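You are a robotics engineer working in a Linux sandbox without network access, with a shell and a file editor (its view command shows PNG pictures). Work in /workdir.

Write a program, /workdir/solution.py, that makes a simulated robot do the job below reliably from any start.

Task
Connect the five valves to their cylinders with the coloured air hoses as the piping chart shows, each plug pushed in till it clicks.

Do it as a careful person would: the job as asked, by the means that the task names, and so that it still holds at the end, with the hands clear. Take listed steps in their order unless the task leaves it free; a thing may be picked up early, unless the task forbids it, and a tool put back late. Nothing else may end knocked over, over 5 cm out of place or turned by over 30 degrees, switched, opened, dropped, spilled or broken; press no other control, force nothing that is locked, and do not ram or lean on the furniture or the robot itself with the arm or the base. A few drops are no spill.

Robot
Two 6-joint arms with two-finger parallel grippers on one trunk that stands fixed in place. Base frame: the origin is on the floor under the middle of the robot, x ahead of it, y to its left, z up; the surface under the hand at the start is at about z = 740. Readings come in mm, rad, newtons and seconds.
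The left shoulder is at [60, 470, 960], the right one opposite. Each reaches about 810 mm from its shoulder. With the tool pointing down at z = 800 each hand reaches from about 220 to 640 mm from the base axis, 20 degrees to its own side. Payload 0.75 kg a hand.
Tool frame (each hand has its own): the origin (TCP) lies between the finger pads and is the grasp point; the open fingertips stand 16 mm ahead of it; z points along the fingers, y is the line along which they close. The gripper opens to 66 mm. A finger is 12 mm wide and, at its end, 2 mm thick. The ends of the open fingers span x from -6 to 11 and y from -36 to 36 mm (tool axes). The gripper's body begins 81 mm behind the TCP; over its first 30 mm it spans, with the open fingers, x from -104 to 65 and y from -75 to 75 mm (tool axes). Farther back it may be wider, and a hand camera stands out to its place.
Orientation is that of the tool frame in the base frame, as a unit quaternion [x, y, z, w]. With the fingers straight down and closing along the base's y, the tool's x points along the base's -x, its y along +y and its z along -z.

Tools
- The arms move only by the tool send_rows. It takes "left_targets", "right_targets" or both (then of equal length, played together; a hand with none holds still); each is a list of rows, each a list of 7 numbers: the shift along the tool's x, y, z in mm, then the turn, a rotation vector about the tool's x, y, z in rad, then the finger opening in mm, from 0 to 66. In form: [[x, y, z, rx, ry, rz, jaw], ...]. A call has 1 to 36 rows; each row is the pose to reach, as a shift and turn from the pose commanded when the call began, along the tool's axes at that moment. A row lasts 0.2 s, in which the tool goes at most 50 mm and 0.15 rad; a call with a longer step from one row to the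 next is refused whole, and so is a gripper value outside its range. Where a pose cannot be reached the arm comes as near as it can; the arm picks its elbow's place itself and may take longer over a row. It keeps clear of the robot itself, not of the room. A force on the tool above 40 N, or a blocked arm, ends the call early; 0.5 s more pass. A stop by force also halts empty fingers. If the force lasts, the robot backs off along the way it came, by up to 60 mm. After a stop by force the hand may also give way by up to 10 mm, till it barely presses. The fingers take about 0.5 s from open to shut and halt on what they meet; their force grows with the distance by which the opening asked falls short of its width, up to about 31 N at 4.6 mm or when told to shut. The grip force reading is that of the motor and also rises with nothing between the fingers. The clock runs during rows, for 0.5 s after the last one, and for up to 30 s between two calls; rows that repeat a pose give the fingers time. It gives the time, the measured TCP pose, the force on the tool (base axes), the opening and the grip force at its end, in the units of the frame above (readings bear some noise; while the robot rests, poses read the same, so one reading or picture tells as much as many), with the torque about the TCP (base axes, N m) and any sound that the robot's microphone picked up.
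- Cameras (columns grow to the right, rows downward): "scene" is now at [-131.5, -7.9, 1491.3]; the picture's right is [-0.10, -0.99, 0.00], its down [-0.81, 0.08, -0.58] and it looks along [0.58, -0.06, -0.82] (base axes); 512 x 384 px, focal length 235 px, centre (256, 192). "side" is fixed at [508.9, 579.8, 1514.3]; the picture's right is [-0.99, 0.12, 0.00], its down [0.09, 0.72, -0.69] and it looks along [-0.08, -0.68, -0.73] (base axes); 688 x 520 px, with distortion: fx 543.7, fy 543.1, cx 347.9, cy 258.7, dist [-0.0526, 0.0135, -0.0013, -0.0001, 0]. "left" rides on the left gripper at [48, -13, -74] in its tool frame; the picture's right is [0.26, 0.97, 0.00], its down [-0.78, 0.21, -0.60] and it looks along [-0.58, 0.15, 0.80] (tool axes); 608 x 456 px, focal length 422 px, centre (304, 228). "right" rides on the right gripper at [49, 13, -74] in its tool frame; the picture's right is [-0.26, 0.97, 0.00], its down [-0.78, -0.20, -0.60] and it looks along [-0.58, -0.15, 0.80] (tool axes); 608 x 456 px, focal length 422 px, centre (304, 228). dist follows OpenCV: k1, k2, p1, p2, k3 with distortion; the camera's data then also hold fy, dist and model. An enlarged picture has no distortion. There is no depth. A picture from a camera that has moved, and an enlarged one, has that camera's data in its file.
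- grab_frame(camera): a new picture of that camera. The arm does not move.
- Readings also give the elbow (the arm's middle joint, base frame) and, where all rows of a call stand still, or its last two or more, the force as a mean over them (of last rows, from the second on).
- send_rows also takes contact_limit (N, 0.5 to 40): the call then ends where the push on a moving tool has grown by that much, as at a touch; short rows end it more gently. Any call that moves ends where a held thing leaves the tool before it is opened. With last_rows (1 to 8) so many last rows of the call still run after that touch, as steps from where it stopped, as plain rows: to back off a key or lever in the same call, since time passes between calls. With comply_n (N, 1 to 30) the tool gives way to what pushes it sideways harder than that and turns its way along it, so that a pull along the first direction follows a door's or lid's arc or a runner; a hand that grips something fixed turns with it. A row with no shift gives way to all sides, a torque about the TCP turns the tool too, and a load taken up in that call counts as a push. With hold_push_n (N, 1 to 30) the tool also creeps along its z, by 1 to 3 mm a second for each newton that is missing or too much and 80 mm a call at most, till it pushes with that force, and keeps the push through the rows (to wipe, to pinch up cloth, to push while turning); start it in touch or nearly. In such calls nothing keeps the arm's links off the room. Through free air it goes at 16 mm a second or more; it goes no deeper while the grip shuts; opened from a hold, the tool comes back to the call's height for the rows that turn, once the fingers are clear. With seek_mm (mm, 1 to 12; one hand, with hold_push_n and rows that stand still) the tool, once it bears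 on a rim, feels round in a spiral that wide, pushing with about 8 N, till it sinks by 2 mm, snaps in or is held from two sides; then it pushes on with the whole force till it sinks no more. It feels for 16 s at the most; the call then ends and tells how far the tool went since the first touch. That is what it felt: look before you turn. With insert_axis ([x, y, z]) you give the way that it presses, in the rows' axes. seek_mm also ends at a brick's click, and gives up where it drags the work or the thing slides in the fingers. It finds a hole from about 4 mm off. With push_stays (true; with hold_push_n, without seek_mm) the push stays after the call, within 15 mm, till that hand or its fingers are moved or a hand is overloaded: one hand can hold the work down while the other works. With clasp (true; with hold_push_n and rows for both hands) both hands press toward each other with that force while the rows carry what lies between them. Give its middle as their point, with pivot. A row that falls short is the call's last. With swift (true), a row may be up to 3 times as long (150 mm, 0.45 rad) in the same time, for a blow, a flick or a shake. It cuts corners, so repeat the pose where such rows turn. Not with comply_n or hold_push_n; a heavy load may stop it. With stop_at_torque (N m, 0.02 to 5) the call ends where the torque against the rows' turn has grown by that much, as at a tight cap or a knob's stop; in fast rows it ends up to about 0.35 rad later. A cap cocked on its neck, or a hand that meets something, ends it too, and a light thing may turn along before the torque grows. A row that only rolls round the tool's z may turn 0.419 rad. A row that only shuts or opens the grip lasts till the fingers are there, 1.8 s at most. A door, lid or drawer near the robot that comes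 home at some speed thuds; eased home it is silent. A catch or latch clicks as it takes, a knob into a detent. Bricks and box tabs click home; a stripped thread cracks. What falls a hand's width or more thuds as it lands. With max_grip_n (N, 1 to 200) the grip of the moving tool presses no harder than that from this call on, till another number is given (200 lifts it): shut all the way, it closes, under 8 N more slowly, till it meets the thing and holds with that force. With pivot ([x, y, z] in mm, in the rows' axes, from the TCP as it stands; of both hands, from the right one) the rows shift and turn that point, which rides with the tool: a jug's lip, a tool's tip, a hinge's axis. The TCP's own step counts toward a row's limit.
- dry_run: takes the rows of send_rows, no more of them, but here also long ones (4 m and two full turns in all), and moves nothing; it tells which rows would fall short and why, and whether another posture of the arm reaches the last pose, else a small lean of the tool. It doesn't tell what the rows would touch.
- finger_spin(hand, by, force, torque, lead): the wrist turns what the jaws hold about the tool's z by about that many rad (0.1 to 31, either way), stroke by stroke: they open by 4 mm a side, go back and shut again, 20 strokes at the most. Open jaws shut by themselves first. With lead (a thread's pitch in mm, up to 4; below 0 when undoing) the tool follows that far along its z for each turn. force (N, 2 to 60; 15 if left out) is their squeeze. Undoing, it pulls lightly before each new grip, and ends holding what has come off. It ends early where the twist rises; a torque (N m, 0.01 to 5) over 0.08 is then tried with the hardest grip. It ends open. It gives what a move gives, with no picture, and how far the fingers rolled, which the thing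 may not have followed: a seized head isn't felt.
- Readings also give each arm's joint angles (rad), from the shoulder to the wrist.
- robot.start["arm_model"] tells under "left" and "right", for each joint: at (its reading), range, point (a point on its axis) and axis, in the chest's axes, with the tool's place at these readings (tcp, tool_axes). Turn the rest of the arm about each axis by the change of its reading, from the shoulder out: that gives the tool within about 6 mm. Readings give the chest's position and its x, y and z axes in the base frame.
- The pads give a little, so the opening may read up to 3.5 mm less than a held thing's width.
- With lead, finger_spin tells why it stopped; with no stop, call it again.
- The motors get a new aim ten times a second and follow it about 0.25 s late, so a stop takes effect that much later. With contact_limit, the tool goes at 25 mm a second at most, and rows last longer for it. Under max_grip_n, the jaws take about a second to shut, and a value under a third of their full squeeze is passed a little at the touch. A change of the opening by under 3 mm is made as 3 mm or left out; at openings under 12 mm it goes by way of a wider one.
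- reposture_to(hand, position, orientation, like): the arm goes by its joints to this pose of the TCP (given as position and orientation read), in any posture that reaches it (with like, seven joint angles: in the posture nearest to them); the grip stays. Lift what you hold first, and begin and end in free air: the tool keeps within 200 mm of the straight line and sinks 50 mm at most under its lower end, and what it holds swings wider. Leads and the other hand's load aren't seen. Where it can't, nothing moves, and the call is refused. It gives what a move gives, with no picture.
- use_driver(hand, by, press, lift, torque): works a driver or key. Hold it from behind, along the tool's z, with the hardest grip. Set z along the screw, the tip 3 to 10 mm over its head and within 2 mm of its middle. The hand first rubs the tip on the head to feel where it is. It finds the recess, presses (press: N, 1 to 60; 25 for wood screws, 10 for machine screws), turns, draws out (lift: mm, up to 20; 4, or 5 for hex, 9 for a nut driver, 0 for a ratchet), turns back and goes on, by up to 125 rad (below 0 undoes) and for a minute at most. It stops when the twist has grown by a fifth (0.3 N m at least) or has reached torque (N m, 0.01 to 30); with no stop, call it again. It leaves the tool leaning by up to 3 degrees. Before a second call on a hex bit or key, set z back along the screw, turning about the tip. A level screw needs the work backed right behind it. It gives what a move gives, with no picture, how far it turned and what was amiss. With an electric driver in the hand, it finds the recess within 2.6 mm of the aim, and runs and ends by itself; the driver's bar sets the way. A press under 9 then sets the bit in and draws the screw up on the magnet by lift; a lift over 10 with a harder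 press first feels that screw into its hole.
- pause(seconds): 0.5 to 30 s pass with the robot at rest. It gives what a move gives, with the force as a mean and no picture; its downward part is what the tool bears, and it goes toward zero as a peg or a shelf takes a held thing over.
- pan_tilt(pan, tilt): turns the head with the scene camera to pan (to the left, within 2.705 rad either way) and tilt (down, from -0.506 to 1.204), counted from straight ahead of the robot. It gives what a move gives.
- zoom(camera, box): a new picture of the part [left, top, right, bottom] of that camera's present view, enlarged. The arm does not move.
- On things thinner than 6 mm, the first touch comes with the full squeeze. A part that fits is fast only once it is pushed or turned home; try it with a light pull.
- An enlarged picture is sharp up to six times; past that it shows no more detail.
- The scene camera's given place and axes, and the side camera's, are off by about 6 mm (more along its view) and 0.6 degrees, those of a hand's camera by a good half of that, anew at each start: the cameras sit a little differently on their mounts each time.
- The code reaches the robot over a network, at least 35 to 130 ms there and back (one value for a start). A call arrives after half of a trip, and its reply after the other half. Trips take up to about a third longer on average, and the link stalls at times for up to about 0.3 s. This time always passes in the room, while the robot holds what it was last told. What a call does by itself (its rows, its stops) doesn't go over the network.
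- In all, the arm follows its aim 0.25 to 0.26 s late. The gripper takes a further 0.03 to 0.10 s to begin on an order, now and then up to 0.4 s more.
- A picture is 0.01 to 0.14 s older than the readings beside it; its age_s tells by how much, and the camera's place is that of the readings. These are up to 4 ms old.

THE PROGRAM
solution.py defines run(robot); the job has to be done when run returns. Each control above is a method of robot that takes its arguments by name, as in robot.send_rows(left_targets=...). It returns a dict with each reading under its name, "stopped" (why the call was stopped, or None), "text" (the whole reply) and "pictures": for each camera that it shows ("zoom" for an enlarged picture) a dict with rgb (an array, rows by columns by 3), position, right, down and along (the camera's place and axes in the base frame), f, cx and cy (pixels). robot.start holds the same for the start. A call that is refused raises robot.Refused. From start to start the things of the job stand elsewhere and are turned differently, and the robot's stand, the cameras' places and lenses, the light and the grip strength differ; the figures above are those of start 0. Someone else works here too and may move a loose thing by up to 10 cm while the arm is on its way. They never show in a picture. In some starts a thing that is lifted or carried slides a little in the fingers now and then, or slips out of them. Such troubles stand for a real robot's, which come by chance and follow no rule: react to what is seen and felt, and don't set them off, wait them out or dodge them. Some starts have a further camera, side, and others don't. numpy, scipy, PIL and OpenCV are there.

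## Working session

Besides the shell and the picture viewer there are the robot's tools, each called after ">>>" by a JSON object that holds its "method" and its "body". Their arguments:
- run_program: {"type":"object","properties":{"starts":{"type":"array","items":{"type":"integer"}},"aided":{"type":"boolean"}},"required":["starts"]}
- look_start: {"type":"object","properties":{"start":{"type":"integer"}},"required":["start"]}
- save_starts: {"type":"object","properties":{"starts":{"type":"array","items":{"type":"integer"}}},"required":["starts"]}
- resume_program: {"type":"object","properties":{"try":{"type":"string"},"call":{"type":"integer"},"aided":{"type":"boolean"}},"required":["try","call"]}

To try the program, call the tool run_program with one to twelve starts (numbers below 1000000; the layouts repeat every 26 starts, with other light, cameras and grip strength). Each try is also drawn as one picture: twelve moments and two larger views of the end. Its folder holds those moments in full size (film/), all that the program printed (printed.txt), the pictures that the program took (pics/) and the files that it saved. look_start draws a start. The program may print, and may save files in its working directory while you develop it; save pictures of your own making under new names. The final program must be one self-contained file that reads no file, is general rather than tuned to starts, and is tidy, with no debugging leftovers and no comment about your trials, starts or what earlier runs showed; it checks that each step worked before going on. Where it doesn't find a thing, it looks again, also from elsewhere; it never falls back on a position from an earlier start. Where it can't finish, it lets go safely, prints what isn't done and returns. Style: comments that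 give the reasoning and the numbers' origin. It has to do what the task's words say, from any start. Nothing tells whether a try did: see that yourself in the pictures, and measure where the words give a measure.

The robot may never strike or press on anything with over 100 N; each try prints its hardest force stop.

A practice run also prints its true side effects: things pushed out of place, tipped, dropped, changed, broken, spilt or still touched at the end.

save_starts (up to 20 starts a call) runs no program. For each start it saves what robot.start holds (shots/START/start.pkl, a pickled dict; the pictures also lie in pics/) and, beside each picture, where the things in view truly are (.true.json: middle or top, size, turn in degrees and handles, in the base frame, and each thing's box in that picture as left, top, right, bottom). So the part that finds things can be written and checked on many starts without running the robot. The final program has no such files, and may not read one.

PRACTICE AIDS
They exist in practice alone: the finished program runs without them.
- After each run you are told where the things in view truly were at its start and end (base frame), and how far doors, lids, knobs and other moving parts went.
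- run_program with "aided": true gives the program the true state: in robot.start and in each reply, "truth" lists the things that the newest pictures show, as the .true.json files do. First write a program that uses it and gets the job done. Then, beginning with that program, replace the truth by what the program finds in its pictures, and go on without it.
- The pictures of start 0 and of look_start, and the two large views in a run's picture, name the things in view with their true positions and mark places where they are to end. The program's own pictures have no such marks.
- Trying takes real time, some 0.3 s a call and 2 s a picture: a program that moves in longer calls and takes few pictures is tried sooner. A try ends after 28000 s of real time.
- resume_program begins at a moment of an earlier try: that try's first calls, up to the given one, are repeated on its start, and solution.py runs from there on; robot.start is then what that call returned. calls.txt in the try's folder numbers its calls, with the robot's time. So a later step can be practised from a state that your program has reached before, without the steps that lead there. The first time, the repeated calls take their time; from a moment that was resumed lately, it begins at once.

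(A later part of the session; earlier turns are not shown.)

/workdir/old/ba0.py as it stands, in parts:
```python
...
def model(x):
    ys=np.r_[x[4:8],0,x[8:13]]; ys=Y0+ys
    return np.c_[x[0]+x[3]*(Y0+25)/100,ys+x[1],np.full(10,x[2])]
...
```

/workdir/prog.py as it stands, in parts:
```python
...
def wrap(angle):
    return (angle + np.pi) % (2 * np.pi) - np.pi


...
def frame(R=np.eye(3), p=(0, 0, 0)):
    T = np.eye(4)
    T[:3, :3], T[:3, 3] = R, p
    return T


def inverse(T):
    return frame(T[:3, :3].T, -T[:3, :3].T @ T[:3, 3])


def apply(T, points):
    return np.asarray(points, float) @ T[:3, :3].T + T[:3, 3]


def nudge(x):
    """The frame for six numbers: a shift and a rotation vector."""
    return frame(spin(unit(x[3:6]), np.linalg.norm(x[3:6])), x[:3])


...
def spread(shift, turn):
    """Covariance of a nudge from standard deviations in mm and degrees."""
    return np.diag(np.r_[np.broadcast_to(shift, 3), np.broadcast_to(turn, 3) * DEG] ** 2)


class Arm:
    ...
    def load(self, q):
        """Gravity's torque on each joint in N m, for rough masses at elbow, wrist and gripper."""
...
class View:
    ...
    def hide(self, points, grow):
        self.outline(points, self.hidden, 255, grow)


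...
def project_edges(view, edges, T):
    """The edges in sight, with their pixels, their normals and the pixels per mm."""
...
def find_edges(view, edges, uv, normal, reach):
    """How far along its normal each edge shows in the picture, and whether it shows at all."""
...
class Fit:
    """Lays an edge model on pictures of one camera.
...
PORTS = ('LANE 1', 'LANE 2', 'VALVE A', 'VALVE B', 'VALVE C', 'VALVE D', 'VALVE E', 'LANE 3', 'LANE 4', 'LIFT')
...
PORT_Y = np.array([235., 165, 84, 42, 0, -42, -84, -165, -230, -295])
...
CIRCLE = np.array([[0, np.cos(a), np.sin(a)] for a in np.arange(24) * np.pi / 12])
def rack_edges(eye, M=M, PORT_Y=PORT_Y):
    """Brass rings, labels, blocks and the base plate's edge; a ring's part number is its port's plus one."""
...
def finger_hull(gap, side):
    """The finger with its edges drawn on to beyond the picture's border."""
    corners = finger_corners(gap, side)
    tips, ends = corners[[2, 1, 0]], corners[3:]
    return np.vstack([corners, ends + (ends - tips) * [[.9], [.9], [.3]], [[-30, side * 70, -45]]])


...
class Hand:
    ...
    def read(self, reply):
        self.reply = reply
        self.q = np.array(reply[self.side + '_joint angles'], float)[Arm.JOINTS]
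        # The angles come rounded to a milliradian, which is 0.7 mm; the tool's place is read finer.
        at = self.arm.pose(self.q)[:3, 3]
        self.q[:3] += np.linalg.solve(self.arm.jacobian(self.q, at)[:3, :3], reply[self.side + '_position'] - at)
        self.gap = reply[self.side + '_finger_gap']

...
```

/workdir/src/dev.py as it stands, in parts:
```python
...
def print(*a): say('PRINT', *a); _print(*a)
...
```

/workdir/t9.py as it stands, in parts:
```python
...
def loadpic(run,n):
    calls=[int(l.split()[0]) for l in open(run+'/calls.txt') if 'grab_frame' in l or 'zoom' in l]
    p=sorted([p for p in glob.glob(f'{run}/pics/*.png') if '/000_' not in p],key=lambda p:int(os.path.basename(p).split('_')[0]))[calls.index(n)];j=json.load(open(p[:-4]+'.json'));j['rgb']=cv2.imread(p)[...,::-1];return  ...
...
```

View /workdir/v/a.png

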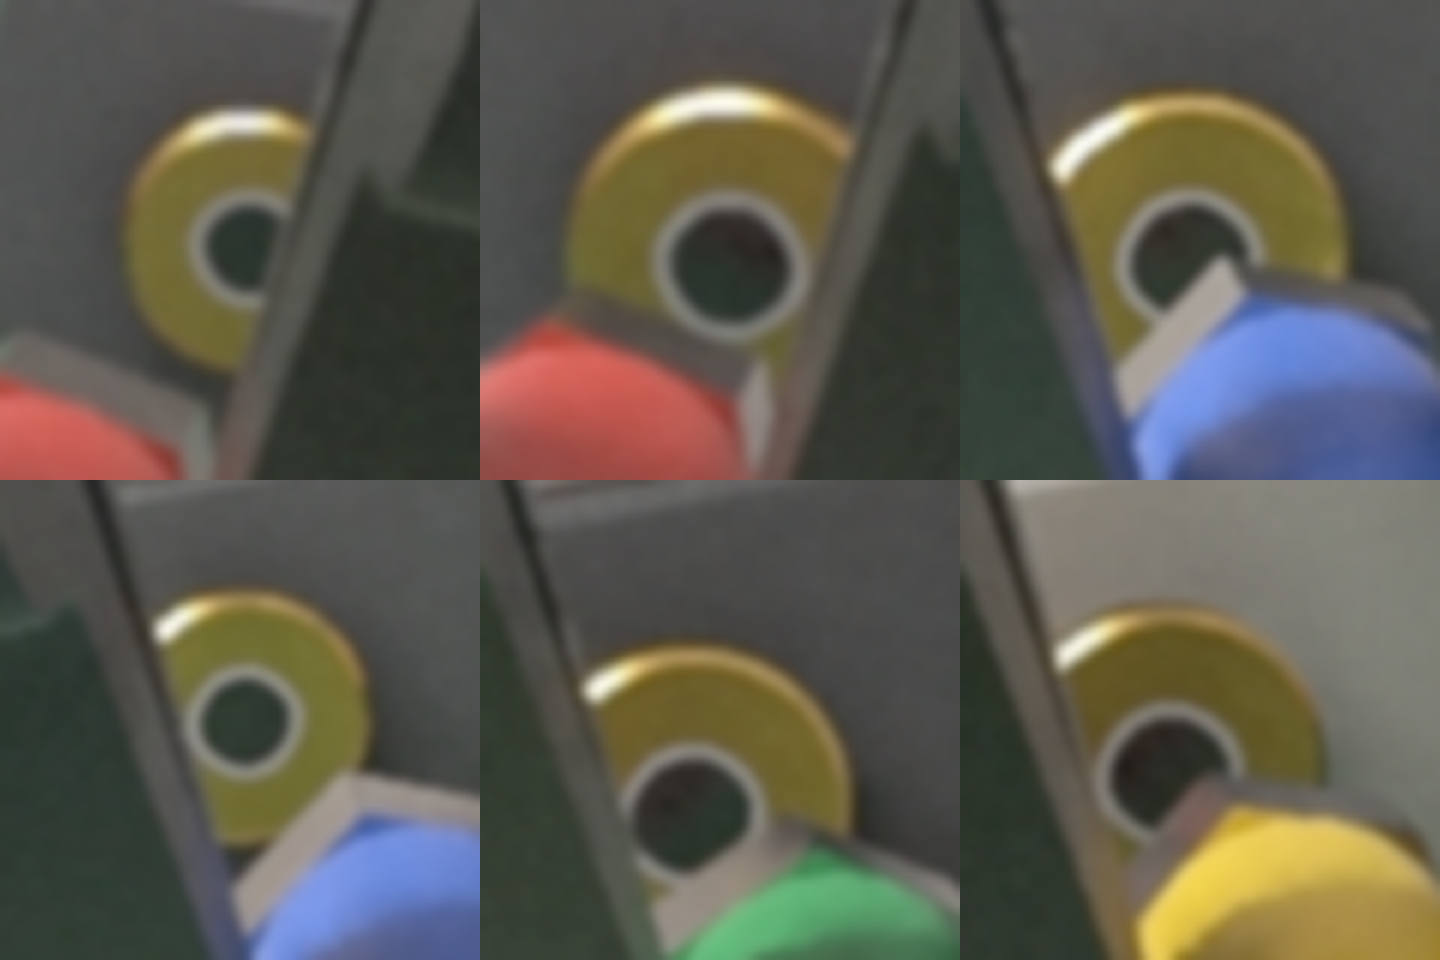

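```bash
cd /workdir && cat > t11.py <<'E'
from t9 import *
import re,prog
def aligns(run):
    D=pickle.load(open(run+'/log.pkl','rb'));H={h['side']:h for h in D['hands']};txt=open(run+'/dev.txt').read().split('\n')
    seated=set();info={}
    for l in txt:
        m=re.match(r'\[(\d+) \d+s\] (.*)',l)
        if not m: continue
        n,s=int(m[1]),m[2]
        if s.startswith('PLUG'): port=[i for i,p in enumerate(PORTS) if p in s][0]
        if s.startswith('SEATED'): seated=seated|{port}
        if 'align tip' in s: info[n]=(port,seated)
    last=None;out=[];fits={l['n']:l for l in D['log'] if l['kind']=='plugfit'}
    for l in D['log']:
        if l['kind']=='move': last=l
        if l['kind']=='plugfit' and l['n'] in info and not any(o['n']==l['n'] for o in out):
            v,side=loadpic(run,l['n']);m=H[side]['mount'];T=m@inverse(last['pose'])
            for s in (-1,1): v.hide(apply(m,finger_hull(last['gap'],s)),4)
            v.hide(apply(fits[l['n']]['pose'],np.vstack([8.5*CIRCLE+x*X for x in (-22,9.5)])),3)
            port,seated=info[l['n']]
            for p in seated: v.hide(apply(T,np.vstack([9.5*CIRCLE+(x,PORT_Y[p],0) for x in (-33,0)])),3)
            out.append(dict(n=l['n'],view=v,T=T,port=port,side=side,plug=fits[l['n']]['pose'],run=run,colour=l['colour'],mount=m,gap=last['gap']))
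    return out
if __name__=='__main__':
    A=aligns('runs/021_start0')+aligns('runs/021_start1')
    M=dict(prog.M,bore=3.4)
    for it in range(3):
        rows=[];sh=[]
        for a in A:
            at=frame(p=PORT_Y[a['port']]*Y);T=a['T'];model=lambda e:rack_edges(e,M)
            f=Fit([a['view']],model,lambda x:T@at@nudge(x)@inverse(at),spread(1.5,.4),[6,4,2,2]);sh.append(f.share);a['fit']=f
            E,uv,n,sc=project_edges(a['view'],model(inverse(f.pose)[:3,3]),f.pose);d,ok=find_edges(a['view'],E,uv,n,2.5)
            for e,dd,o,s in zip(E,d,ok,sc):
                if e[14]>0:
                    r=np.hypot(e[1]-PORT_Y[int(e[14])-1],e[2]);k=min(('ring','rear_r','lip','bore'),key=lambda k:abs(M[k]-r))
                    ang=np.arctan2(e[2],(e[1]-PORT_Y[int(e[14])-1])*(1 if a['side']=='left' else -1))
                    rows.append((k,s,o,dd/s*(1 if k in('lip','bore') else -1),ang,int(e[14])-1==a['port']))
                else:
                    k='plate' if e[2]<-39 else 'foot' if abs(e[2]-M['foot'])<.01 else 'label' if abs(e[0]-M['label_x'])<.01 else 'block' if e[2]<20 else 'tag'
                    rows.append((k,s,o,dd/s,0,True))
        print('share',np.percentile(sh,[0,10,50]))
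        for k in ('ring','rear_r','lip','bore','plate','foot','label','block','tag'):
            s=k+':'
            for lo,hi in ((0,2.3),(2.3,2.9),(2.9,3.3),(3.3,9)):
                R=[r for r in rows if r[0]==k and lo<r[1]<=hi];d=[r[3] for r in R if r[2]]
                if len(d)>5: s+='  n%d f%.2f %.2f+-%.2f'%(len(R),len(d)/len(R),np.median(d),1.48*np.median(abs(d-np.median(d))))
            if it==2: print(s)
            if k in M and k!='foot' and k!='block': M[k]+=np.median([r[3] for r in rows if r[0]==k and r[2] and r[1]>2.3])
        print({k:round(float(M[k]),2) for k in('ring','rear_r','lip','bore')})
    for k in ('ring','rear_r','lip','bore'):
        print(k,[ '%.2f'%np.median([r[3] for r in rows if r[0]==k and r[2] and r[5] and abs(wrap(r[4]-a))<.4] or [9]) for a in np.arange(8)*np.pi/4])
E
python3 t11.py
```

```text
share [0.73 0.86 0.93]
{'ring': 8.85, 'rear_r': 9.39, 'lip': 4.34, 'bore': 3.34}
share [0.76 0.86 0.94]
{'ring': 8.86, 'rear_r': 9.39, 'lip': 4.31, 'bore': 3.32}
share [0.76 0.86 0.94]
ring:  n163 f0.99 0.25+-0.32  n208 f0.88 0.01+-0.21  n237 f0.95 0.02+-0.18  n113 f0.96 -0.02+-0.09
rear_r:  n119 f0.98 0.19+-0.17  n214 f0.90 -0.22+-0.58  n390 f0.89 0.06+-0.25  n102 f0.76 -0.31+-0.46
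lip:  n327 f1.00 0.05+-0.09  n390 f0.94 -0.00+-0.08  n654 f0.93 -0.01+-0.07  n284 f0.94 -0.02+-0.08
bore:  n340 f1.00 -0.19+-0.12  n398 f0.93 -0.03+-0.07  n589 f0.96 -0.01+-0.08  n276 f0.96 0.03+-0.07
plate:  n1096 f0.97 -0.04+-0.11  n1910 f0.95 -0.06+-0.10  n659 f0.97 -0.05+-0.11  n7 f1.00 -0.20+-0.07
foot:  n273 f0.98 0.17+-0.07  n563 f0.98 0.26+-0.08  n154 f1.00 0.25+-0.06  n9 f1.00 0.18+-0.02
label:  n283 f1.00 0.00+-0.04  n112 f1.00 0.02+-0.04  n452 f1.00 0.02+-0.03  n17 f0.94 0.03+-0.02
block:  n208 f0.83 0.00+-0.09  n208 f0.71 -0.00+-0.09  n113 f0.73 0.00+-0.10
tag:  n46 f1.00 0.02+-0.05
{'ring': 8.87, 'rear_r': 9.38, 'lip': 4.3, 'bore': 3.31}
ring ['0.52', '0.71', '9.00', '9.00', '9.00', '9.00', '0.41', '0.23']
rear_r ['-0.02', '0.18', '0.13', '0.79', '9.00', '9.00', '9.00', '9.00']
lip ['0.09', '-0.01', '0.03', '-0.02', '0.01', '0.20', '0.06', '0.03']
bore ['-0.09', '-0.10', '-0.05', '-0.05', '0.03', '-0.14', '-0.15', '-0.22']
```

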